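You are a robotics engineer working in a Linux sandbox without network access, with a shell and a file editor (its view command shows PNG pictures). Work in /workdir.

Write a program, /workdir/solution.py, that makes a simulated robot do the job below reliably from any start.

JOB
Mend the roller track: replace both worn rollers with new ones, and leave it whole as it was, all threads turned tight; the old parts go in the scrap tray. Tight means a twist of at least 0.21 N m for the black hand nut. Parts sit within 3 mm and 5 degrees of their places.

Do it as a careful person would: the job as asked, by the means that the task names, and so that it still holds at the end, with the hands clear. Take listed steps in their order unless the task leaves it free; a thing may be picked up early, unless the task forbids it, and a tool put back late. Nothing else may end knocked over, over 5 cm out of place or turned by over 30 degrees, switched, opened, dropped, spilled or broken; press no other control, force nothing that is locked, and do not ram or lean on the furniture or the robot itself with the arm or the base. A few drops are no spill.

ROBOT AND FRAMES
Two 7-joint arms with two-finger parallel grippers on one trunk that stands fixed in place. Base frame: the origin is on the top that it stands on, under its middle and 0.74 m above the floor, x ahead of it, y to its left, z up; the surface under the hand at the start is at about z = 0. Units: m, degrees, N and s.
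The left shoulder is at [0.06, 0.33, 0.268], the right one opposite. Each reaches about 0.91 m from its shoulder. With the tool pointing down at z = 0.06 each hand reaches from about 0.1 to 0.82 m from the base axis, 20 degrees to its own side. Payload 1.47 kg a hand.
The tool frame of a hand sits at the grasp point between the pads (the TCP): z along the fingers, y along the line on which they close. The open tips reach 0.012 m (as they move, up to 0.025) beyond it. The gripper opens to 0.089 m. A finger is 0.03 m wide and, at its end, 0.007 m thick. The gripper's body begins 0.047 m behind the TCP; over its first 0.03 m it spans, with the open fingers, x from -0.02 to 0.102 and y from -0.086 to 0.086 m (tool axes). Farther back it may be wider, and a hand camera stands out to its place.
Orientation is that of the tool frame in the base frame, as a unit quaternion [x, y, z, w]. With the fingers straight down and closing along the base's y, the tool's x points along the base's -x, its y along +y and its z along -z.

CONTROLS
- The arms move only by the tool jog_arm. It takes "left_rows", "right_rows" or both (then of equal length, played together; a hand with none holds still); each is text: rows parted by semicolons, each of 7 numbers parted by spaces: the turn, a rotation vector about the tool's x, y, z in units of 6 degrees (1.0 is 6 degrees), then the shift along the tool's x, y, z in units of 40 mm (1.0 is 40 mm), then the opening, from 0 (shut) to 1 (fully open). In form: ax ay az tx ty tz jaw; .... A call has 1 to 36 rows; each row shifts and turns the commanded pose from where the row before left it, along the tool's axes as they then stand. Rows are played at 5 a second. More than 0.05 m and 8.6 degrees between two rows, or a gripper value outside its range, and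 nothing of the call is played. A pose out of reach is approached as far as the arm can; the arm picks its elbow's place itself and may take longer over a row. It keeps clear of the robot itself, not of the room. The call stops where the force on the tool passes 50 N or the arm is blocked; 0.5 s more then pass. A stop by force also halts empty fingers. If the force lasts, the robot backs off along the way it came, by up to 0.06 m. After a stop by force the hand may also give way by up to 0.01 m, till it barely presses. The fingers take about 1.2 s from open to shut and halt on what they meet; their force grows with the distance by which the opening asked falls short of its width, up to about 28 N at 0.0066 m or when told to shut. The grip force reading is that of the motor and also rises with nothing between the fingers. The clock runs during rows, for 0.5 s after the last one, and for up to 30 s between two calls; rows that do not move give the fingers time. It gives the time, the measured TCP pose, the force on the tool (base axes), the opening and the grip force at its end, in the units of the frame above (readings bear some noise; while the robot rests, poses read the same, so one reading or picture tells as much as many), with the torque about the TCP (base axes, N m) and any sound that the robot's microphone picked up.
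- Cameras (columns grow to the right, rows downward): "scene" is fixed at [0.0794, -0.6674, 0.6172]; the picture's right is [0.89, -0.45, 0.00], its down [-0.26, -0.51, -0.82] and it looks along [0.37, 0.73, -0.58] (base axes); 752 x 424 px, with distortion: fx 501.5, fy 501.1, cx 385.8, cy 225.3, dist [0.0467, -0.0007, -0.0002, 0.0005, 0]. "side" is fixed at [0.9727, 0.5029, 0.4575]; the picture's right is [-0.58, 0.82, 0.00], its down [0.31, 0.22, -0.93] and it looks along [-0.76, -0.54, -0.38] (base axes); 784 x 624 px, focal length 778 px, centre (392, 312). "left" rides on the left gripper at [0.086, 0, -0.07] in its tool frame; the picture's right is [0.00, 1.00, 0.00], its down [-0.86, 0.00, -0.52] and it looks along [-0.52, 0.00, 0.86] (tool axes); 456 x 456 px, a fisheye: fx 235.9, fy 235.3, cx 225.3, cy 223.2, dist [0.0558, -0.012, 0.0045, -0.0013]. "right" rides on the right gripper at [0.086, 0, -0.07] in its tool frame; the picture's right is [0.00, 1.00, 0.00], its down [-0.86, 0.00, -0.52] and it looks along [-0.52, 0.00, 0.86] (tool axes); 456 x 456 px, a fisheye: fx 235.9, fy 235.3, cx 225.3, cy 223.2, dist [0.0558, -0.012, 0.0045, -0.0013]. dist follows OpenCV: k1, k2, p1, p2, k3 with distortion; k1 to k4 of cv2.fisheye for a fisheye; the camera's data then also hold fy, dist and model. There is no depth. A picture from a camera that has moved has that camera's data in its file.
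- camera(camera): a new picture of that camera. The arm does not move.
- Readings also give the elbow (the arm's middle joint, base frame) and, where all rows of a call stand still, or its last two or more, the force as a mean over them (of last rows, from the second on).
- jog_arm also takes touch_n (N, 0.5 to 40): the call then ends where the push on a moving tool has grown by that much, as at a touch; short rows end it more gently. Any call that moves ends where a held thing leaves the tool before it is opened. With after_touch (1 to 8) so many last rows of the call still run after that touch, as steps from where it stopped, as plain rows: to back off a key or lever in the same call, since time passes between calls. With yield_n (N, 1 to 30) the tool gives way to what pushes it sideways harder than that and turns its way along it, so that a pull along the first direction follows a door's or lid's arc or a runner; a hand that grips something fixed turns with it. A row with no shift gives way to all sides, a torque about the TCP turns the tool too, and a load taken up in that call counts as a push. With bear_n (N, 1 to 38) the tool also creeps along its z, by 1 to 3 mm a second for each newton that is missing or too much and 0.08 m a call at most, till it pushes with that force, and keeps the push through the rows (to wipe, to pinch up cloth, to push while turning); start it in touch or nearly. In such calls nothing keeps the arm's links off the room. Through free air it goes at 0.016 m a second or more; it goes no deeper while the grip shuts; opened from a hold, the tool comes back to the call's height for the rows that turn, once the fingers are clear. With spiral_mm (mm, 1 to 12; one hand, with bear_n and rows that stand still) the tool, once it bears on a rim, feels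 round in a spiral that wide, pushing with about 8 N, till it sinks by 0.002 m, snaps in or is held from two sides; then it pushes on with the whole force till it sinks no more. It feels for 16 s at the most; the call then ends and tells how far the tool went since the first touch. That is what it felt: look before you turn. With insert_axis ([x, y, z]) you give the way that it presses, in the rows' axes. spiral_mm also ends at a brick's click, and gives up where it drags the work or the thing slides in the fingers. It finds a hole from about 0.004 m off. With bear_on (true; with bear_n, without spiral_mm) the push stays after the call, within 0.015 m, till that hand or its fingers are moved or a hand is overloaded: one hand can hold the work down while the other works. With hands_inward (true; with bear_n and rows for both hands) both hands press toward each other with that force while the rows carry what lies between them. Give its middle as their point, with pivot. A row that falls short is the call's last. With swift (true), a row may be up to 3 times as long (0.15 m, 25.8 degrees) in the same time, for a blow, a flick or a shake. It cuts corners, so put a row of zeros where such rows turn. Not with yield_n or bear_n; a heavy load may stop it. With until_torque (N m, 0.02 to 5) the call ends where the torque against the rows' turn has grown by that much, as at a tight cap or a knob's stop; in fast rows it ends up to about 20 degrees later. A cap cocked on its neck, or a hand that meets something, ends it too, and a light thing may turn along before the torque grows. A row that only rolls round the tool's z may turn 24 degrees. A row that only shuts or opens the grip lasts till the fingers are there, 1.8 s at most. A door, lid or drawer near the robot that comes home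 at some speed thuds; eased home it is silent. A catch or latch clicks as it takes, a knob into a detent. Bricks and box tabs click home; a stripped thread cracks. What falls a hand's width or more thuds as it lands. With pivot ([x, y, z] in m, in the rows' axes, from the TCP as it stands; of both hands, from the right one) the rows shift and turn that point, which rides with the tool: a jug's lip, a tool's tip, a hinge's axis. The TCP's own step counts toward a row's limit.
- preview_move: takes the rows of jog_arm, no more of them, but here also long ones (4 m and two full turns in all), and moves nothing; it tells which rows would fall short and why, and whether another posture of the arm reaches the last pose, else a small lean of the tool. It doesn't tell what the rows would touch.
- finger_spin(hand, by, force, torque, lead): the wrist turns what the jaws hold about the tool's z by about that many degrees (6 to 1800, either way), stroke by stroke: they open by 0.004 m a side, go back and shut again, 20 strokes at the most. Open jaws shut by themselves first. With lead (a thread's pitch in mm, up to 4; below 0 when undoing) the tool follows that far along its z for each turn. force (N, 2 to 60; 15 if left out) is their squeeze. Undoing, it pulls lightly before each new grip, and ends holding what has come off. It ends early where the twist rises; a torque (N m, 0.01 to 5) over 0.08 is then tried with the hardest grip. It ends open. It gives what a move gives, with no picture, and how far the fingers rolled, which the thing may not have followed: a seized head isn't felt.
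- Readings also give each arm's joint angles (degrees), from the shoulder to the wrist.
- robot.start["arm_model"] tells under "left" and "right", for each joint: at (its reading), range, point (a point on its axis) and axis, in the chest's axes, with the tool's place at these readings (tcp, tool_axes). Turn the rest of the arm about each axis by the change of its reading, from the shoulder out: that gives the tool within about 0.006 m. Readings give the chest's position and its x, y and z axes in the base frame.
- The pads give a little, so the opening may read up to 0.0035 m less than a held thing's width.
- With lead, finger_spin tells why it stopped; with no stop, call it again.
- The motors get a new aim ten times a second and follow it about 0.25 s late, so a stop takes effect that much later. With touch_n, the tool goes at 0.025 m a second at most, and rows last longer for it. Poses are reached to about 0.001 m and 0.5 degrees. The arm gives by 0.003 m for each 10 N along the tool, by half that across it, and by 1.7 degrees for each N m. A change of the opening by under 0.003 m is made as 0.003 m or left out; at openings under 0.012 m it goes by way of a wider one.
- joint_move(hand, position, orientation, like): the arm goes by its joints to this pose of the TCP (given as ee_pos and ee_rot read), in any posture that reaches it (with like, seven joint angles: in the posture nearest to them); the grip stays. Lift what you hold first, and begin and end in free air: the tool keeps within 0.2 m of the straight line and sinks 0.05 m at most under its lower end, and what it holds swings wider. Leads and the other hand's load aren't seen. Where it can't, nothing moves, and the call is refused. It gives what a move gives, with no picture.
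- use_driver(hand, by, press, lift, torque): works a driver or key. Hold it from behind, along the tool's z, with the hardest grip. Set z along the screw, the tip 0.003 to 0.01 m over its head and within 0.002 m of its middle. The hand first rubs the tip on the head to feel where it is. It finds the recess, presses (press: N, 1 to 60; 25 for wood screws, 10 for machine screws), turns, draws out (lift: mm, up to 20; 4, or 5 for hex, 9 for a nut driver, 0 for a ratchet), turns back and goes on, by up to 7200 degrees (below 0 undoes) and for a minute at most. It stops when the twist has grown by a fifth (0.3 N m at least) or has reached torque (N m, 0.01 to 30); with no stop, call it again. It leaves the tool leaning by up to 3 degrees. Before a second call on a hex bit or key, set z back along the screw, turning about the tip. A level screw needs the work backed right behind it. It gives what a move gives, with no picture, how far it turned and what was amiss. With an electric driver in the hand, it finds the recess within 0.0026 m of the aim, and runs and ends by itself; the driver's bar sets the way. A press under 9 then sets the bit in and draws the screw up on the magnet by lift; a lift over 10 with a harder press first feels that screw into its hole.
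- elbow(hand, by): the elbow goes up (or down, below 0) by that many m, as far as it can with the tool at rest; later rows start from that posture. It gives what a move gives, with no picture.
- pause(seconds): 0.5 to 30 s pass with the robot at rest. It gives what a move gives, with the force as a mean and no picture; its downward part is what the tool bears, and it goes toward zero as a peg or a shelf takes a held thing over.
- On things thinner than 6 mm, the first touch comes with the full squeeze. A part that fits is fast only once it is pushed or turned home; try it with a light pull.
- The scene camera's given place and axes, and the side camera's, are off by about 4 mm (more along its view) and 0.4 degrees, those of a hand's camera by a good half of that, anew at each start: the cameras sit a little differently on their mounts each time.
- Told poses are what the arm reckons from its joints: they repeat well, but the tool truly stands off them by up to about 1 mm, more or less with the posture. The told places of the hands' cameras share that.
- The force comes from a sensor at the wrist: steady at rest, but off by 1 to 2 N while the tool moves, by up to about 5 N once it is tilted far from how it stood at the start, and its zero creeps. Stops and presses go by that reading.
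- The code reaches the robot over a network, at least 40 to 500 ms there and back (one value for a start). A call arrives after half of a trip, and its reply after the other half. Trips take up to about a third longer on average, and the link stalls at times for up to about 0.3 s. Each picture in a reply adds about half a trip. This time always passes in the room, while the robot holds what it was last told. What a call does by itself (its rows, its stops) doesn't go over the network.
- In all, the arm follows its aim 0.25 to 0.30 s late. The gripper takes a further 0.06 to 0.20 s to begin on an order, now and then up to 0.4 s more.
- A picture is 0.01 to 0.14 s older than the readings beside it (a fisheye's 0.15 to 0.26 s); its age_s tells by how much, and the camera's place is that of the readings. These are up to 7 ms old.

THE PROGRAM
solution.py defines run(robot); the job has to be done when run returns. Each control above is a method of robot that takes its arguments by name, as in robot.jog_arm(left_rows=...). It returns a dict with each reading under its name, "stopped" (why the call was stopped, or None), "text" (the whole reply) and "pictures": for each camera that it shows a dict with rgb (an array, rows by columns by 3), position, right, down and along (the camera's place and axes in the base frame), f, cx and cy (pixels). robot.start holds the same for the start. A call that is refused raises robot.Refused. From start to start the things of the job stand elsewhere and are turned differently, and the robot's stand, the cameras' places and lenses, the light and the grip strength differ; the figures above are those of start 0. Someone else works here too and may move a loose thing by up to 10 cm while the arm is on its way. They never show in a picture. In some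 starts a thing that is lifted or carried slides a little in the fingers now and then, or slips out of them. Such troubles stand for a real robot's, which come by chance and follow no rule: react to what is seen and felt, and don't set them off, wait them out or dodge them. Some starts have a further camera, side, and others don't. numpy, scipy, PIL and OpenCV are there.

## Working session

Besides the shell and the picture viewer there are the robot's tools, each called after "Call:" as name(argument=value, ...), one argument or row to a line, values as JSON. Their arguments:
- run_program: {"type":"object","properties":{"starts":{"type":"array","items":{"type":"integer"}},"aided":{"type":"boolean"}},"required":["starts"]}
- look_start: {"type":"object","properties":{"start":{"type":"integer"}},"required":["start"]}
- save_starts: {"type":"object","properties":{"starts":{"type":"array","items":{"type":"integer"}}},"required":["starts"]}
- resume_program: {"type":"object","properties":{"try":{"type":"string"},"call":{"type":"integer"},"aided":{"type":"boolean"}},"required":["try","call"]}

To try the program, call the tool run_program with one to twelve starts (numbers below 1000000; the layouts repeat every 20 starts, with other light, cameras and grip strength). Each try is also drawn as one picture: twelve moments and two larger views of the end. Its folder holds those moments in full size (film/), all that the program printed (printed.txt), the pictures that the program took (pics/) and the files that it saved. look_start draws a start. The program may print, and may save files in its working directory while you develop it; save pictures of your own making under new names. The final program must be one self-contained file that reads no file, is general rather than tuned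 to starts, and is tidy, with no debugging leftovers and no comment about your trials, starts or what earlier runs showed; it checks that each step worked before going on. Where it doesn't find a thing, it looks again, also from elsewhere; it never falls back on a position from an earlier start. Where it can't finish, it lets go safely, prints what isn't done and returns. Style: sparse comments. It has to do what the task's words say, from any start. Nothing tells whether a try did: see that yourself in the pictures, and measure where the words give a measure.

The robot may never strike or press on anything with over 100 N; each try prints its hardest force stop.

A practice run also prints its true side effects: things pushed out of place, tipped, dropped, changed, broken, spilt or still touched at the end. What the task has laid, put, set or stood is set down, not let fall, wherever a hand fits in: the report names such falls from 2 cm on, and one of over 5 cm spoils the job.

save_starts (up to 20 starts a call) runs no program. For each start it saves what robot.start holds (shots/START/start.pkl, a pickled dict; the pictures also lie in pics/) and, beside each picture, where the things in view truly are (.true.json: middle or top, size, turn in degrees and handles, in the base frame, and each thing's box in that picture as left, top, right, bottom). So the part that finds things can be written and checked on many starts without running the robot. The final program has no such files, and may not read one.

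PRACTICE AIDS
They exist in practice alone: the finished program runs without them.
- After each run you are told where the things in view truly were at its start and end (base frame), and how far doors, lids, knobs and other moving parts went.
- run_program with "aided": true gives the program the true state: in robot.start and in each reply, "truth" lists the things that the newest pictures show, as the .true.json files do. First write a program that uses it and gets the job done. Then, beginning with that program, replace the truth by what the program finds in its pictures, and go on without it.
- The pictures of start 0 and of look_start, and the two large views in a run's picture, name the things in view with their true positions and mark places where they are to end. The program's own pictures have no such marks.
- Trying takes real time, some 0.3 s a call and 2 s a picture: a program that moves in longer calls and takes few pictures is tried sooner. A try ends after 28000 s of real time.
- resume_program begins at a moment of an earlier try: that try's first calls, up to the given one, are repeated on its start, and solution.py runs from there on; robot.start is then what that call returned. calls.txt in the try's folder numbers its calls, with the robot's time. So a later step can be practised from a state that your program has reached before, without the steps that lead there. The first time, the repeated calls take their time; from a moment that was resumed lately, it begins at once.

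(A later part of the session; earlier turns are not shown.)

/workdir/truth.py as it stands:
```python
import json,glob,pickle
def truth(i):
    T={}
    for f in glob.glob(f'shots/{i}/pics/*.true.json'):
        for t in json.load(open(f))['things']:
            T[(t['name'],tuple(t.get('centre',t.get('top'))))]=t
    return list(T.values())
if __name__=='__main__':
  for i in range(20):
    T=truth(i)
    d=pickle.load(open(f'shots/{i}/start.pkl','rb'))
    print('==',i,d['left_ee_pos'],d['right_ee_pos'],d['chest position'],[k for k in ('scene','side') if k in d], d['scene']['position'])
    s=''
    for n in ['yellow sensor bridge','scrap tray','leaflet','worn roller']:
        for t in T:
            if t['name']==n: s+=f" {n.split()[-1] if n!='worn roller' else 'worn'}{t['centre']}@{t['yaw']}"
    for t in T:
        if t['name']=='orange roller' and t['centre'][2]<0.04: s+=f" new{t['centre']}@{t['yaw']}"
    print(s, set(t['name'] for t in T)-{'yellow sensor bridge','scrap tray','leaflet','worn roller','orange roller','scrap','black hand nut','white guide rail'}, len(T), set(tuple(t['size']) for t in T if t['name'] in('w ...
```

```bash
cd /workdir; sed -i "s/\[k for k in ('scene','side') if k in d\], d\['scene'\]\['position'\]/list(d['pictures'])/" truth.py; python3 truth.py
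```

```text
== 0 [0.3845, 0.2581, 0.3804] [0.4487, -0.1141, 0.2853] [-0.0001, 0.0001, 0.2679] ['scene', 'right', 'left', 'side']
 bridge[0.33, 0.05, 0.089]@-90.0 tray[0.247, -0.226, 0.018]@-85.0 leaflet[0.614, -0.054, 0.133]@-88.0 worn[0.33, 0.128, 0.046]@-90.0 worn[0.33, 0.024, 0.046]@-90.0 new[0.437, 0.354, 0.025]@-120.0 new[0.407, 0.302, 0.025]@-120.0 set() 16 {(0.032, 0.032, 0.018), (0.15, 0.19, 0.035), (0.3, 0.018, 0.018), (0.032, 0.156, 0.032), (0.028, 0.028, 0.122)}
== 1 [0.3726, 0.1215, 0.3867] [0.4302, -0.1706, 0.2906] [0.0002, -0.0001, 0.2678] ['scene', 'right', 'left', 'side']
 bridge[0.43, 0.0, 0.089]@-90.0 tray[0.38, -0.324, 0.018]@-120.0 leaflet[0.724, -0.085, 0.133]@-87.0 worn[0.43, 0.078, 0.046]@-90.0 worn[0.43, -0.026, 0.046]@-90.0 new[0.506, 0.257, 0.025]@-100.0 new[0.495, 0.198, 0.025]@-100.0 set() 16 {(0.032, 0.032, 0.018), (0.15, 0.19, 0.035), (0.3, 0.018, 0.018), (0.032, 0.156, 0.032), (0.028, 0.028, 0.122)}
== 2 [0.4226, 0.4243, 0.3314] [0.5115, 0.0028, 0.2867] [-0.0001, -0.0001, 0.2679] ['scene', 'right', 'left', 'side']
 bridge[0.43, 0.2, 0.089]@-90.0 tray[0.402, -0.097, 0.018]@-56.0 worn[0.43, 0.278, 0.046]@-90.0 worn[0.43, 0.174, 0.046]@-90.0 new[0.344, 0.502, 0.025]@-76.0 new[0.359, 0.444, 0.025]@-76.0 {'roller cradle'} 16 {(0.032, 0.032, 0.018), (0.15, 0.19, 0.035), (0.3, 0.018, 0.018), (0.032, 0.156, 0.032), (0.028, 0.028, 0.122)}
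== 3 [0.3566, 0.1616, 0.3235] [0.3747, -0.1141, 0.3216] [0.0001, -0.0001, 0.268] ['scene', 'right', 'left', 'side']
 bridge[0.38, 0.05, 0.089]@-90.0 tray[0.334, -0.221, 0.018]@-112.0 worn[0.38, 0.128, 0.046]@-90.0 worn[0.38, 0.024, 0.046]@-90.0 new[0.419, 0.342, 0.025]@-94.0 new[0.414, 0.282, 0.025]@-94.0 {'roller cradle'} 16 {(0.032, 0.032, 0.018), (0.15, 0.19, 0.035), (0.3, 0.018, 0.018), (0.032, 0.156, 0.032), (0.028, 0.028, 0.122)}
== 4 [0.4417, 0.2452, 0.3095] [0.36, -0.1535, 0.3441] [0.0, -0.0, 0.268] ['scene', 'right', 'left', 'side']
 bridge[0.43, 0.05, 0.089]@-90.0 tray[0.345, -0.236, 0.018]@-114.0 worn[0.43, 0.128, 0.046]@-90.0 worn[0.43, 0.024, 0.046]@-90.0 new[0.331, 0.323, 0.025]@-104.0 new[0.316, 0.265, 0.025]@-104.0 {'roller cradle'} 16 {(0.032, 0.032, 0.018), (0.15, 0.19, 0.035), (0.3, 0.018, 0.018), (0.032, 0.156, 0.032), (0.028, 0.028, 0.122)}
== 5 [0.3279, 0.3652, 0.3601] [0.4625, -0.0129, 0.3857] [-0.0001, 0.0001, 0.268] ['scene', 'right', 'left', 'side']
 bridge[0.38, 0.15, 0.089]@-90.0 leaflet[0.657, 0.179, 0.133]@-98.0 worn[0.38, 0.228, 0.046]@-90.0 worn[0.38, 0.124, 0.046]@-90.0 new[0.386, 0.488, 0.025]@-109.0 new[0.366, 0.431, 0.025]@-109.0 {'roller cradle'} 16 {(0.032, 0.032, 0.018), (0.028, 0.028, 0.122), (0.3, 0.018, 0.018), (0.032, 0.156, 0.032)}
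== 6 [0.4134, 0.2079, 0.3088] [0.38, -0.094, 0.381] [0.0001, 0.0002, 0.2682] ['scene', 'right', 'left', 'side']
 bridge[0.33, 0.05, 0.089]@-90.0 leaflet[0.582, 0.021, 0.133]@-92.0 worn[0.33, 0.128, 0.046]@-90.0 worn[0.33, 0.024, 0.046]@-90.0 new[0.242, 0.36, 0.025]@-76.0 new[0.257, 0.302, 0.025]@-76.0 {'roller cradle'} 16 {(0.032, 0.032, 0.018), (0.028, 0.028, 0.122), (0.3, 0.018, 0.018), (0.032, 0.156, 0.032)}
== 7 [0.3334, 0.3209, 0.3731] [0.3162, -0.0465, 0.3721] [-0.0, -0.0001, 0.2678] ['scene', 'right', 'left', 'side']
 bridge[0.38, 0.15, 0.089]@-90.0 tray[0.46, -0.131, 0.018]@-80.0 worn[0.38, 0.228, 0.046]@-90.0 worn[0.38, 0.124, 0.046]@-90.0 new[0.432, 0.475, 0.025]@-95.0 new[0.427, 0.415, 0.025]@-95.0 {'roller cradle'} 16 {(0.032, 0.032, 0.018), (0.15, 0.19, 0.035), (0.3, 0.018, 0.018), (0.032, 0.156, 0.032), (0.028, 0.028, 0.122)}
== 8 [0.3422, 0.1908, 0.3364] [0.3691, -0.1305, 0.3472] [0.0001, 0.0001, 0.2678] ['scene', 'right', 'left', 'side']
 bridge[0.43, 0.05, 0.089]@-90.0 tray[0.424, -0.263, 0.018]@-71.0 worn[0.43, 0.128, 0.046]@-90.0 worn[0.43, 0.024, 0.046]@-90.0 new[0.515, 0.352, 0.025]@-116.0 new[0.489, 0.298, 0.025]@-116.0 {'roller cradle'} 16 {(0.032, 0.032, 0.018), (0.15, 0.19, 0.035), (0.3, 0.018, 0.018), (0.032, 0.156, 0.032), (0.028, 0.028, 0.122)}
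== 9 [0.3153, 0.2327, 0.3752] [0.3192, -0.0309, 0.3833] [0.0, -0.0001, 0.268] ['scene', 'right', 'left', 'side']
 bridge[0.33, 0.1, 0.089]@-90.0 tray[0.266, -0.203, 0.018]@-54.0 worn[0.33, 0.178, 0.046]@-90.0 worn[0.33, 0.074, 0.046]@-90.0 new[0.228, 0.432, 0.025]@-93.0 new[0.224, 0.372, 0.025]@-93.0 {'roller cradle'} 16 {(0.032, 0.032, 0.018), (0.15, 0.19, 0.035), (0.3, 0.018, 0.018), (0.032, 0.156, 0.032), (0.028, 0.028, 0.122)}
== 10 [0.4277, 0.1775, 0.2966] [0.377, -0.1087, 0.3621] [-0.0001, -0.0001, 0.2678] ['scene', 'right', 'left', 'side']
 bridge[0.38, 0.05, 0.089]@-90.0 leaflet[0.666, 0.142, 0.133]@-93.0 worn[0.38, 0.128, 0.046]@-90.0 worn[0.38, 0.024, 0.046]@-90.0 new[0.373, 0.358, 0.025]@-69.0 new[0.394, 0.302, 0.025]@-69.0 {'roller cradle'} 16 {(0.032, 0.032, 0.018), (0.028, 0.028, 0.122), (0.3, 0.018, 0.018), (0.032, 0.156, 0.032)}
== 11 [0.3629, 0.1465, 0.3457] [0.3589, -0.1572, 0.3211] [-0.0001, 0.0, 0.268] ['scene', 'right', 'left', 'side']
 bridge[0.28, 0.0, 0.089]@-90.0 tray[0.274, -0.339, 0.018]@-96.0 leaflet[0.553, 0.006, 0.133]@-92.0 worn[0.28, 0.078, 0.046]@-90.0 worn[0.28, -0.026, 0.046]@-90.0 new[0.346, 0.325, 0.025]@-121.0 new[0.315, 0.273, 0.025]@-121.0 set() 16 {(0.032, 0.032, 0.018), (0.15, 0.19, 0.035), (0.3, 0.018, 0.018), (0.032, 0.156, 0.032), (0.028, 0.028, 0.122)}
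== 12 [0.3129, 0.2367, 0.3884] [0.3903, -0.0338, 0.3276] [0.0001, 0.0, 0.268] ['scene', 'right', 'left', 'side']
 bridge[0.28, 0.1, 0.089]@-90.0 tray[0.21, -0.178, 0.018]@-110.0 leaflet[0.487, 0.175, 0.133]@-88.0 worn[0.28, 0.178, 0.046]@-90.0 worn[0.28, 0.074, 0.046]@-90.0 new[0.219, 0.429, 0.025]@-71.0 new[0.239, 0.373, 0.025]@-71.0 set() 16 {(0.032, 0.032, 0.018), (0.15, 0.19, 0.035), (0.3, 0.018, 0.018), (0.032, 0.156, 0.032), (0.028, 0.028, 0.122)}
== 13 [0.3566, 0.1618, 0.3778] [0.3568, -0.1612, 0.3228] [-0.0001, -0.0, 0.268] ['scene', 'right', 'left', 'side']
 bridge[0.28, 0.0, 0.089]@-90.0 tray[0.318, -0.326, 0.018]@-71.0 leaflet[0.57, 0.049, 0.133]@-86.0 worn[0.28, 0.078, 0.046]@-90.0 worn[0.28, -0.026, 0.046]@-90.0 new[0.232, 0.331, 0.025]@-106.0 new[0.215, 0.273, 0.025]@-106.0 set() 16 {(0.032, 0.032, 0.018), (0.15, 0.19, 0.035), (0.3, 0.018, 0.018), (0.032, 0.156, 0.032), (0.028, 0.028, 0.122)}
== 14 [0.4471, 0.3783, 0.2816] [0.3887, -0.0489, 0.3285] [0.0002, -0.0, 0.2681] ['scene', 'right', 'left', 'side']
 bridge[0.38, 0.1, 0.089]@-90.0 leaflet[0.601, 0.157, 0.133]@-90.0 worn[0.38, 0.178, 0.046]@-90.0 worn[0.38, 0.074, 0.046]@-90.0 new[0.296, 0.419, 0.025]@-103.0 new[0.283, 0.36, 0.025]@-103.0 {'roller cradle'} 16 {(0.032, 0.032, 0.018), (0.028, 0.028, 0.122), (0.3, 0.018, 0.018), (0.032, 0.156, 0.032)}
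== 15 [0.4601, 0.4538, 0.3498] [0.4613, -0.0359, 0.3385] [-0.0, 0.0001, 0.268] ['scene', 'right', 'left', 'side']
 bridge[0.43, 0.2, 0.089]@-90.0 tray[0.439, -0.084, 0.018]@-93.0 worn[0.43, 0.278, 0.046]@-90.0 worn[0.43, 0.174, 0.046]@-90.0 new[0.446, 0.547, 0.025]@-85.0 new[0.451, 0.488, 0.025]@-85.0 {'roller cradle'} 16 {(0.032, 0.032, 0.018), (0.15, 0.19, 0.035), (0.3, 0.018, 0.018), (0.032, 0.156, 0.032), (0.028, 0.028, 0.122)}
== 16 [0.3716, 0.276, 0.3411] [0.5236, -0.014, 0.3187] [0.0002, -0.0001, 0.2681] ['scene', 'right', 'left', 'side']
 bridge[0.28, 0.1, 0.089]@-90.0 leaflet[0.529, 0.027, 0.133]@-90.0 worn[0.28, 0.178, 0.046]@-90.0 worn[0.28, 0.074, 0.046]@-90.0 new[0.368, 0.405, 0.025]@-82.0 new[0.377, 0.345, 0.025]@-82.0 {'roller cradle'} 16 {(0.032, 0.032, 0.018), (0.028, 0.028, 0.122), (0.3, 0.018, 0.018), (0.032, 0.156, 0.032)}
== 17 [0.3921, 0.246, 0.2911] [0.3758, -0.1093, 0.3785] [0.0002, 0.0001, 0.2678] ['scene', 'right', 'left', 'side']
 bridge[0.38, 0.1, 0.089]@-90.0 leaflet[0.664, 0.151, 0.133]@-92.0 worn[0.38, 0.178, 0.046]@-90.0 worn[0.38, 0.074, 0.046]@-90.0 new[0.373, 0.421, 0.025]@-101.0 new[0.362, 0.362, 0.025]@-101.0 {'roller cradle'} 16 {(0.032, 0.032, 0.018), (0.028, 0.028, 0.122), (0.3, 0.018, 0.018), (0.032, 0.156, 0.032)}
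== 18 [0.4032, 0.2267, 0.2835] [0.3607, -0.1524, 0.3837] [0.0, 0.0001, 0.268] ['scene', 'right', 'left', 'side']
 bridge[0.43, 0.05, 0.089]@-90.0 leaflet[0.706, 0.118, 0.133]@-88.0 worn[0.43, 0.128, 0.046]@-90.0 worn[0.43, 0.024, 0.046]@-90.0 new[0.453, 0.319, 0.025]@-97.0 new[0.445, 0.259, 0.025]@-97.0 {'roller cradle'} 16 {(0.032, 0.032, 0.018), (0.028, 0.028, 0.122), (0.3, 0.018, 0.018), (0.032, 0.156, 0.032)}
== 19 [0.391, 0.2477, 0.339] [0.3806, -0.0898, 0.3078] [-0.0001, 0.0002, 0.2681] ['scene', 'right', 'left', 'side']
 bridge[0.38, 0.05, 0.089]@-90.0 leaflet[0.598, 0.162, 0.133]@-87.0 worn[0.38, 0.128, 0.046]@-90.0 worn[0.38, 0.024, 0.046]@-90.0 new[0.356, 0.348, 0.025]@-70.0 new[0.376, 0.291, 0.025]@-70.0 {'roller cradle'} 16 {(0.032, 0.032, 0.018), (0.028, 0.028, 0.122), (0.3, 0.018, 0.018), (0.032, 0.156, 0.032)}
```

```bash
cd /workdir; python3 -c "
from PIL import Image
a=Image.open('shots/1/pics/000_scene.png').crop((100,0,480,420)).resize((1140,1260),Image.LANCZOS); a.save('my/a.png')
a=Image.open('shots/0/pics/000_side.png').crop((230,280,720,624)).resize((1470,1032),Image.LANCZOS); a.save('my/b.png')
"; python3 - <<'E'
import json,glob
from truth import truth
for i in range(20):
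    for t in truth(i):
        if t['name'] in('roller cradle','scrap','leaflet'): print(i,{k:v for k,v in t.items() if k!='box'})
E
```

```text
0 {'name': 'scrap', 'top': [0.247, -0.226, 0.004], 'size': [0.144, 0.184], 'yaw': -85.0}
0 {'name': 'leaflet', 'centre': [0.614, -0.054, 0.133], 'size': [0.42, 0.193, 0.265], 'yaw': -88.0, 'tilt': 0, 'foot_top_z': [0.0, 0.265]}
1 {'name': 'scrap', 'top': [0.38, -0.324, 0.004], 'size': [0.144, 0.184], 'yaw': -120.0}
1 {'name': 'leaflet', 'centre': [0.724, -0.085, 0.133], 'size': [0.42, 0.193, 0.265], 'yaw': -87.0, 'tilt': 0, 'foot_top_z': [0.0, 0.265]}
2 {'name': 'scrap', 'top': [0.402, -0.097, 0.004], 'size': [0.144, 0.184], 'yaw': -56.0}
2 {'name': 'roller cradle', 'centre': [0.351, 0.473, 0.014], 'size': [0.11, 0.14, 0.028], 'yaw': -76.0, 'tilt': 0, 'foot_top_z': [0.0, 0.028]}
3 {'name': 'scrap', 'top': [0.334, -0.221, 0.004], 'size': [0.144, 0.184], 'yaw': -112.0}
3 {'name': 'roller cradle', 'centre': [0.416, 0.312, 0.014], 'size': [0.11, 0.14, 0.028], 'yaw': -94.0, 'tilt': 0, 'foot_top_z': [0.0, 0.028]}
4 {'name': 'scrap', 'top': [0.345, -0.236, 0.004], 'size': [0.144, 0.184], 'yaw': -114.0}
4 {'name': 'roller cradle', 'centre': [0.324, 0.294, 0.014], 'size': [0.11, 0.14, 0.028], 'yaw': -104.0, 'tilt': 0, 'foot_top_z': [0.0, 0.028]}
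5 {'name': 'scrap', 'top': [0.326, -0.155, 0.004], 'size': [0.144, 0.184], 'yaw': -80.0}
5 {'name': 'roller cradle', 'centre': [0.376, 0.46, 0.014], 'size': [0.11, 0.14, 0.028], 'yaw': -109.0, 'tilt': 0, 'foot_top_z': [0.0, 0.028]}
5 {'name': 'leaflet', 'centre': [0.657, 0.179, 0.133], 'size': [0.42, 0.193, 0.265], 'yaw': -98.0, 'tilt': 0, 'foot_top_z': [0.0, 0.265]}
6 {'name': 'scrap', 'top': [0.267, -0.23, 0.004], 'size': [0.144, 0.184], 'yaw': -96.0}
6 {'name': 'leaflet', 'centre': [0.582, 0.021, 0.133], 'size': [0.42, 0.193, 0.265], 'yaw': -92.0, 'tilt': 0, 'foot_top_z': [0.0, 0.265]}
6 {'name': 'roller cradle', 'centre': [0.25, 0.331, 0.014], 'size': [0.11, 0.14, 0.028], 'yaw': -76.0, 'tilt': 0, 'foot_top_z': [0.0, 0.028]}
7 {'name': 'scrap', 'top': [0.46, -0.131, 0.004], 'size': [0.144, 0.184], 'yaw': -80.0}
7 {'name': 'roller cradle', 'centre': [0.429, 0.445, 0.014], 'size': [0.11, 0.14, 0.028], 'yaw': -95.0, 'tilt': 0, 'foot_top_z': [0.0, 0.028]}
8 {'name': 'scrap', 'top': [0.424, -0.263, 0.004], 'size': [0.144, 0.184], 'yaw': -71.0}
8 {'name': 'roller cradle', 'centre': [0.502, 0.325, 0.014], 'size': [0.11, 0.14, 0.028], 'yaw': -116.0, 'tilt': 0, 'foot_top_z': [0.0, 0.028]}
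9 {'name': 'scrap', 'top': [0.266, -0.203, 0.004], 'size': [0.144, 0.184], 'yaw': -54.0}
9 {'name': 'roller cradle', 'centre': [0.226, 0.402, 0.014], 'size': [0.11, 0.14, 0.028], 'yaw': -93.0, 'tilt': 0, 'foot_top_z': [0.0, 0.028]}
10 {'name': 'scrap', 'top': [0.421, -0.225, 0.004], 'size': [0.144, 0.184], 'yaw': -107.0}
10 {'name': 'leaflet', 'centre': [0.666, 0.142, 0.133], 'size': [0.42, 0.193, 0.265], 'yaw': -93.0, 'tilt': 0, 'foot_top_z': [0.0, 0.265]}
10 {'name': 'roller cradle', 'centre': [0.383, 0.33, 0.014], 'size': [0.11, 0.14, 0.028], 'yaw': -69.0, 'tilt': 0, 'foot_top_z': [0.0, 0.028]}
11 {'name': 'scrap', 'top': [0.274, -0.339, 0.004], 'size': [0.144, 0.184], 'yaw': -96.0}
11 {'name': 'leaflet', 'centre': [0.553, 0.006, 0.133], 'size': [0.42, 0.193, 0.265], 'yaw': -92.0, 'tilt': 0, 'foot_top_z': [0.0, 0.265]}
12 {'name': 'scrap', 'top': [0.21, -0.178, 0.004], 'size': [0.144, 0.184], 'yaw': -110.0}
12 {'name': 'leaflet', 'centre': [0.487, 0.175, 0.133], 'size': [0.42, 0.193, 0.265], 'yaw': -88.0, 'tilt': 0, 'foot_top_z': [0.0, 0.265]}
13 {'name': 'scrap', 'top': [0.318, -0.326, 0.004], 'size': [0.144, 0.184], 'yaw': -71.0}
13 {'name': 'leaflet', 'centre': [0.57, 0.049, 0.133], 'size': [0.42, 0.193, 0.265], 'yaw': -86.0, 'tilt': 0, 'foot_top_z': [0.0, 0.265]}
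14 {'name': 'scrap', 'top': [0.294, -0.191, 0.004], 'size': [0.144, 0.184], 'yaw': -89.0}
14 {'name': 'roller cradle', 'centre': [0.29, 0.39, 0.014], 'size': [0.11, 0.14, 0.028], 'yaw': -103.0, 'tilt': 0, 'foot_top_z': [0.0, 0.028]}
14 {'name': 'leaflet', 'centre': [0.601, 0.157, 0.133], 'size': [0.42, 0.193, 0.265], 'yaw': -90.0, 'tilt': 0, 'foot_top_z': [0.0, 0.265]}
15 {'name': 'scrap', 'top': [0.439, -0.084, 0.004], 'size': [0.144, 0.184], 'yaw': -93.0}
15 {'name': 'roller cradle', 'centre': [0.449, 0.517, 0.014], 'size': [0.11, 0.14, 0.028], 'yaw': -85.0, 'tilt': 0, 'foot_top_z': [0.0, 0.028]}
16 {'name': 'scrap', 'top': [0.28, -0.167, 0.004], 'size': [0.144, 0.184], 'yaw': -76.0}
16 {'name': 'leaflet', 'centre': [0.529, 0.027, 0.133], 'size': [0.42, 0.193, 0.265], 'yaw': -90.0, 'tilt': 0, 'foot_top_z': [0.0, 0.265]}
16 {'name': 'roller cradle', 'centre': [0.373, 0.375, 0.014], 'size': [0.11, 0.14, 0.028], 'yaw': -82.0, 'tilt': 0, 'foot_top_z': [0.0, 0.028]}
17 {'name': 'scrap', 'top': [0.415, -0.202, 0.004], 'size': [0.144, 0.184], 'yaw': -92.0}
17 {'name': 'roller cradle', 'centre': [0.368, 0.391, 0.014], 'size': [0.11, 0.14, 0.028], 'yaw': -101.0, 'tilt': 0, 'foot_top_z': [0.0, 0.028]}
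17 {'name': 'leaflet', 'centre': [0.664, 0.151, 0.133], 'size': [0.42, 0.193, 0.265], 'yaw': -92.0, 'tilt': 0, 'foot_top_z': [0.0, 0.265]}
18 {'name': 'scrap', 'top': [0.396, -0.282, 0.004], 'size': [0.144, 0.184], 'yaw': -127.0}
18 {'name': 'roller cradle', 'centre': [0.449, 0.289, 0.014], 'size': [0.11, 0.14, 0.028], 'yaw': -97.0, 'tilt': 0, 'foot_top_z': [0.0, 0.028]}
18 {'name': 'leaflet', 'centre': [0.706, 0.118, 0.133], 'size': [0.42, 0.193, 0.265], 'yaw': -88.0, 'tilt': 0, 'foot_top_z': [0.0, 0.265]}
19 {'name': 'scrap', 'top': [0.337, -0.264, 0.004], 'size': [0.144, 0.184], 'yaw': -58.0}
19 {'name': 'leaflet', 'centre': [0.598, 0.162, 0.133], 'size': [0.42, 0.193, 0.265], 'yaw': -87.0, 'tilt': 0, 'foot_top_z': [0.0, 0.265]}
19 {'name': 'roller cradle', 'centre': [0.366, 0.319, 0.014], 'size': [0.11, 0.14, 0.028], 'yaw': -70.0, 'tilt': 0, 'foot_top_z': [0.0, 0.028]}
```

View /workdir/my/a.png

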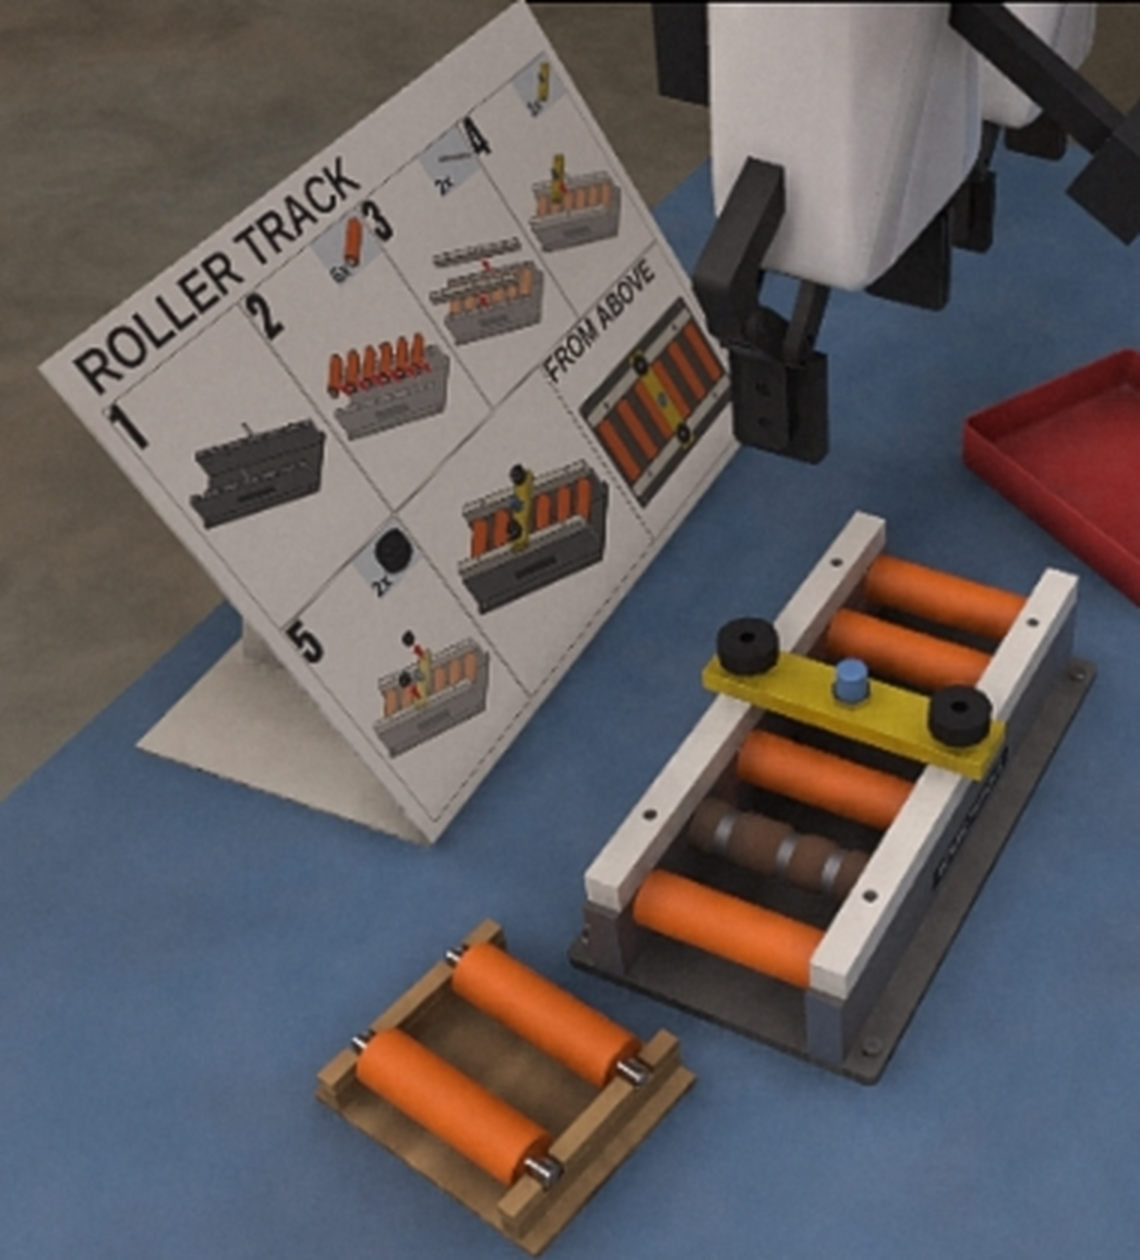

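View /workdir/my/b.png

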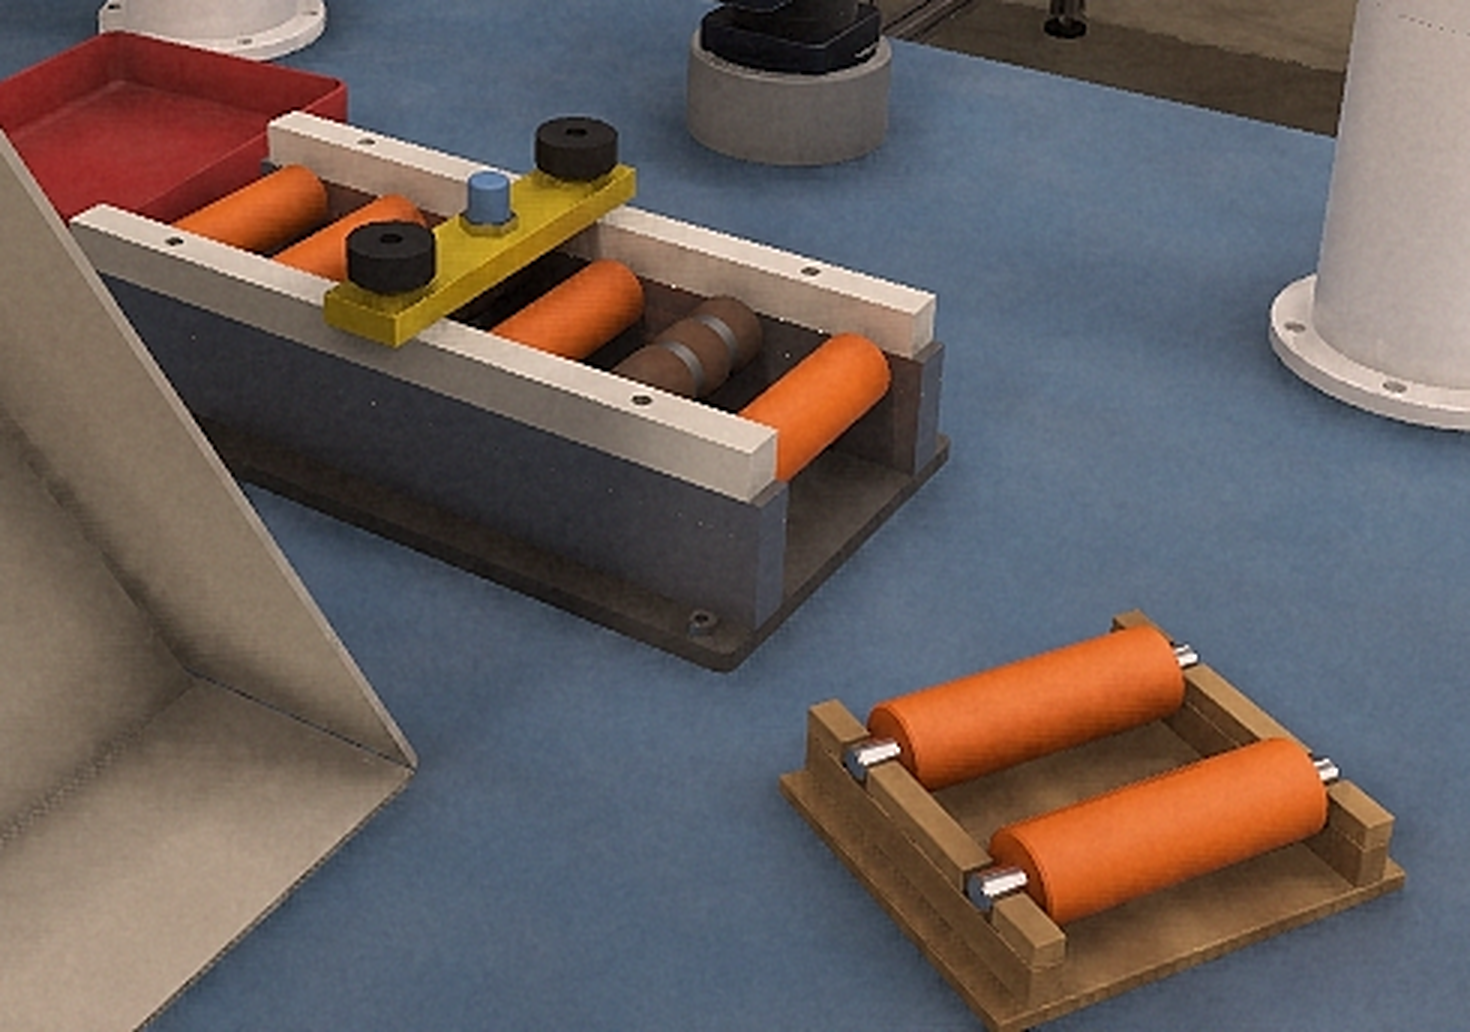

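```bash
cd /workdir; cat > lib0.py <<'E'
import numpy as np, cv2, math, pickle, time
from scipy.spatial.transform import Rotation as Rot
def down(yaw):
    return Rot.from_euler('z',yaw,degrees=True).as_matrix()@np.diag([-1.,1,-1])
class H:
    def __init__(s,robot):
        s.r=robot; s.last=dict(robot.start); s.jaw={'left':1.0,'right':1.0}; s.n=0
    def upd(s,o):
        s.last.update(o); return o
    def pose(s,h):
        return np.array(s.last[h+'_ee_pos']),Rot.from_quat(s.last[h+'_ee_rot']).as_matrix()
    def rows(s,h,p,R=None,jaw=None,step=0.04,astep=7,frm=None):
        p0,R0=frm or s.pose(h)
        if R is None: R=R0
        if jaw is None: jaw=s.jaw[h]
        p=np.array(p,float)
        rv=Rot.from_matrix(R0.T@R).as_rotvec()
        n=max(1,math.ceil(np.linalg.norm(p-p0)/step),math.ceil(np.degrees(np.linalg.norm(rv))/astep))
        out=[]
        for i in range(n):
            Ri=R0@Rot.from_rotvec(rv*i/n).as_matrix()
            out.append([*np.degrees(rv/n)/6,*(Ri.T@(p-p0)/n/0.04),jaw])
        return out
    def jog(s,h,rows,**k):
        s.jaw[h]=rows[-1][6]
        t=';'.join(' '.join(f'{v:.5f}' for v in r) for r in rows)
        return s.upd(s.r.jog_arm(**{h+'_rows':t},**k))
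    def go(s,h,p,R=None,jaw=None,step=0.04,**k):
        rows=s.rows(h,p,R,jaw,step)
        while rows:
            o=s.jog(h,rows[:36],**k); rows=rows[36:]
            if o['stopped']: break
        s.rep(h,o,f'go {np.round(p,4)}')
        return o
    def rep(s,h,o,m=''):
        p,R=s.pose(h)
        e=Rot.from_matrix(R@down(0).T).as_euler('xyz',degrees=True)
        print(f"[{o['time_s']:.1f}] {h} {m} -> {p} {e.round(2)} F{o[h+'_force']} M{o[h+'_moment']} w{o[h+'_gripper_width']} g{o[h+'_gripper_force']} q{o[h+'_joint angles']} stop={o['stopped']} pics={list(o.get('pictures',{}))}")
    def grip(s,h,w):
        o=s.jog(h,[[0,0,0,0,0,0,w/0.089]]); s.rep(h,o,f'grip {w}'); return o
    def pic(s,c):
        o=s.upd(s.r.camera(camera=c)); return o['pictures'][c]
E
cat lib0.py > solution.py; cat >> solution.py <<'E'
def run(robot):
    h=H(robot)
    T=robot.start['truth']; 
    T=T['things'] if isinstance(T,dict) else T
    c=np.array([t['centre'] for t in T if t['name']=='yellow sensor bridge'][0]); c[2]=0
    t0=time.time()
    o=h.go('right',[0.3,-0.35,0.3],down(0)); print(o['text'], list(o))
    o=h.go('left',c+[0.06,0,0.25],down(0)); 
    o=h.go('left',c+[0.06,0,0.25],down(0)); 
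    o=robot.camera(camera='left'); print(o['text'])
    o=h.go('left',c+[0.06,0,0.15],down(0)); h.pic('left')
    o=h.go('left',c+[0.0,0,0.15],down(0)); h.pic('left')
    for yaw in (90,-90):
        rows=h.rows('left',c+[0.0,0,0.15],down(yaw))
        print(robot.preview_move(left_rows=';'.join(' '.join(f'{v:.5f}' for v in r) for r in rows))['text'])
    o=h.go('left',c+[0.0,0,0.15],down(90)); h.pic('left')
    o=h.go('left',c+[0.0,0,0.15],down(0)); 
    o=h.go('left',c+[0.0,0,0.15],down(-90)); h.pic('left')
    o=h.go('left',c+[0.0,0,0.15],down(0)); 
    o=h.go('left',c+[-0.16,0,0.15],down(0)); 
    for w in (0.089,0.06,0.045,0.032,0.018,0):
        h.grip('left',w); h.pic('left')
        o=h.go('left',c+[-0.16,0,0.04],down(0)); 
        o=h.go('left',c+[-0.16,0,0.0],down(0),step=0.002,touch_n=3); print(o['text'][:300])
        o=h.go('left',c+[-0.16,0,0.04],down(0)); 
    o=h.go('left',c+[-0.16,0,0.2],down(0)); 
    print(time.time()-t0)
E
```

```text
(no output)
```

Call:
run_program(
  starts=[4],
  aided=true,
)

```text
start 4: the program ran to its end; ended at 73 s after 48 calls; force stops 0; side effects: none; picture: runs/002_start4/film.png
truly, at the start (base frame, m): orange roller middle [0.43, 0.18, 0.046], turned -90.0 degrees; orange roller middle [0.331, 0.323, 0.025], turned -104.0 degrees; orange roller middle [0.43, 0.076, 0.046], turned -90.0 degrees; orange roller middle [0.316, 0.265, 0.025], turned -104.0 degrees; orange roller middle [0.43, -0.028, 0.046], turned -90.0 degrees; orange roller middle [0.43, -0.08, 0.046], turned -90.0 degrees; white guide rail middle [0.371, 0.05, 0.064], turned -90.0 degrees; white guide rail middle [0.489, 0.05, 0.064], turned -90.0 degrees; yellow sensor bridge middle [0.43, 0.05, 0.089], turned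 -90.0 degrees; black hand nut middle [0.371, 0.05, 0.094], turned -90.0 degrees; black hand nut middle [0.489, 0.05, 0.094], turned -90.0 degrees; worn roller middle [0.43, 0.128, 0.046], turned -90.0 degrees; worn roller middle [0.43, 0.024, 0.046], turned -90.0 degrees; scrap top [0.345, -0.236, 0.004], turned -114.0 degrees; roller cradle middle [0.324, 0.294, 0.014], turned -104.0 degrees; scrap tray middle [0.345, -0.236, 0.018], turned -114.0 degrees
truly, at the end (base frame, m): orange roller middle [0.43, 0.18, 0.046], turned -90.0 degrees; orange roller middle [0.331, 0.323, 0.025], turned -104.0 degrees; orange roller middle [0.43, 0.076, 0.046], turned -90.0 degrees; orange roller middle [0.316, 0.265, 0.025], turned -104.0 degrees; orange roller middle [0.43, -0.028, 0.046], turned -90.0 degrees; orange roller middle [0.43, -0.08, 0.046], turned -90.0 degrees; white guide rail middle [0.371, 0.05, 0.064], turned -90.0 degrees; white guide rail middle [0.489, 0.05, 0.064], turned -90.0 degrees; yellow sensor bridge middle [0.43, 0.05, 0.089], turned -90.0 degrees; black hand nut middle [0.371, 0.05, 0.094], turned -90.0 degrees; black hand nut middle [0.489, 0.05, 0.094], turned -90.0 degrees; worn roller middle [0.43, 0.128, 0.046], turned -90.0 degrees; worn roller middle [0.43, 0.024, 0.046], turned -90.0 degrees; scrap top [0.345, -0.236, 0.004], turned -114.0 degrees; roller cradle middle [0.324, 0.294, 0.014], turned -104.0 degrees; scrap tray middle [0.345, -0.236, 0.018], turned -114.0 degrees
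.0, -72.7] stop=None pics=[]
[60.4] left go [0.27 0.05 0.04] -> [0.2699 0.0498 0.0406] [-0.23  0.34  0.34] F[0.0, -0.3, 0.0] M[0.05, 0.01, 0.0] w0.0179 g0.1 q[-38.7, 94.3, 94.2, 146.1, -88.7, 95.5, -72.4] stop=None pics=[]
[63.1] left go [0.27 0.05 0.  ] -> [0.2703 0.0497 0.0254] [-0.11 -0.11  0.34] F[-0.1, -0.2, 0.7] M[0.04, 0.0, 0.0] w0.0179 g0.0 q[-38.7, 94.1, 91.5, 146.2, -91.2, 94.2, -72.3] stop=stopped in row 10 (left hand): the force on the tool changed by as much as was asked; the commanded pose now lies on the row's line, as far along as the tool got pics=[]
time_s: 63.1
left_ee_pos: [0.2703, 0.0497, 0.0254]
left_ee_rot: [-0.003, 1.0, -0.001, 0.001]
left_force: [-0.1, -0.2, 0.7]
left_moment: [0.04, 0.0, 0.0]
left_gripper_width: 0.0179
left_gripper_force: 0.0
left_joint angles: [-38.7, 94.1, 91.5, 146.2, -91.2, 94.2, -72.3]
left_elbow: [0.3211, 0.472, 0.
[64.2] left go [0.27 0.05 0.04] -> [0.2697 0.0504 0.0403] [-0.11 -0.23 -0.23] F[0.1, -0.1, 0.1] M[0.01, 0.02, 0.0] w0.0179 g0.0 q[-38.6, 93.3, 94.1, 146.3, -88.6, 94.9, -72.6] stop=None pics=[]
[65.6] left grip 0 -> [0.2697 0.0503 0.0402] [-0.11 -0.23 -0.23] F[0.1, 0.0, -0.1] M[0.01, 0.02, 0.0] w0.0 g22.4 q[-38.6, 93.3, 94.1, 146.3, -88.6, 94.9, -72.6] stop=None pics=[]
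[67.1] left go [0.27 0.05 0.04] -> [0.2698 0.0502 0.0402] [ 0.23  0.46 -0.23] F[-0.1, -0.2, 0.1] M[0.04, -0.01, 0.0] w0.0 g22.4 q[-38.3, 93.3, 94.1, 145.7, -88.0, 95.1, -72.9] stop=None pics=[]
[70.0] left go [0.27 0.05 0.  ] -> [0.2697 0.0501 0.0244] [ 0.46 -0.    0.34] F[-0.5, 0.2, 0.6] M[0.01, -0.03, 0.0] w0.0 g22.8 q[-38.3, 93.1, 91.2, 146.0, -90.6, 93.6, -72.1] stop=stopped in row 10 (left hand): the force on the tool changed by as much as was asked; the commanded pose now lies on the row's line, as far along as the tool got pics=[]
time_s: 70.0
left_ee_pos: [0.2697, 0.0501, 0.0244]
left_ee_rot: [-0.003, 1.0, 0.004, 0.0]
left_force: [-0.5, 0.2, 0.6]
left_moment: [0.01, -0.03, 0.0]
left_gripper_width: 0.0
left_gripper_force: 22.8
left_joint angles: [-38.3, 93.1, 91.2, 146.0, -90.6, 93.6, -72.1]
left_elbow: [0.3218, 0.47, 0.2531]
[71.0] left go [0.27 0.05 0.04] -> [0.2702 0.0506 0.0398] [-0.34  0.34 -0.23] F[-0.3, 0.1, 0.0] M[0.0, -0.03, 0.0] w0.0 g22.9 q[-39.0, 92.7, 93.8, 146.2, -88.2, 93.9, -73.0] stop=None pics=[]
[72.8] left go [0.27 0.05 0.2 ] -> [0.2693 0.05   0.2004] [ 0.   -0.23 -0.23] F[-0.1, -0.1, -0.2] M[0.02, -0.02, 0.0] w0.0 g22.5 q[-32.8, 84.5, 119.6, 136.1, -64.3, 105.8, -71.8] stop=None pics=[]
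54.26795434951782
```

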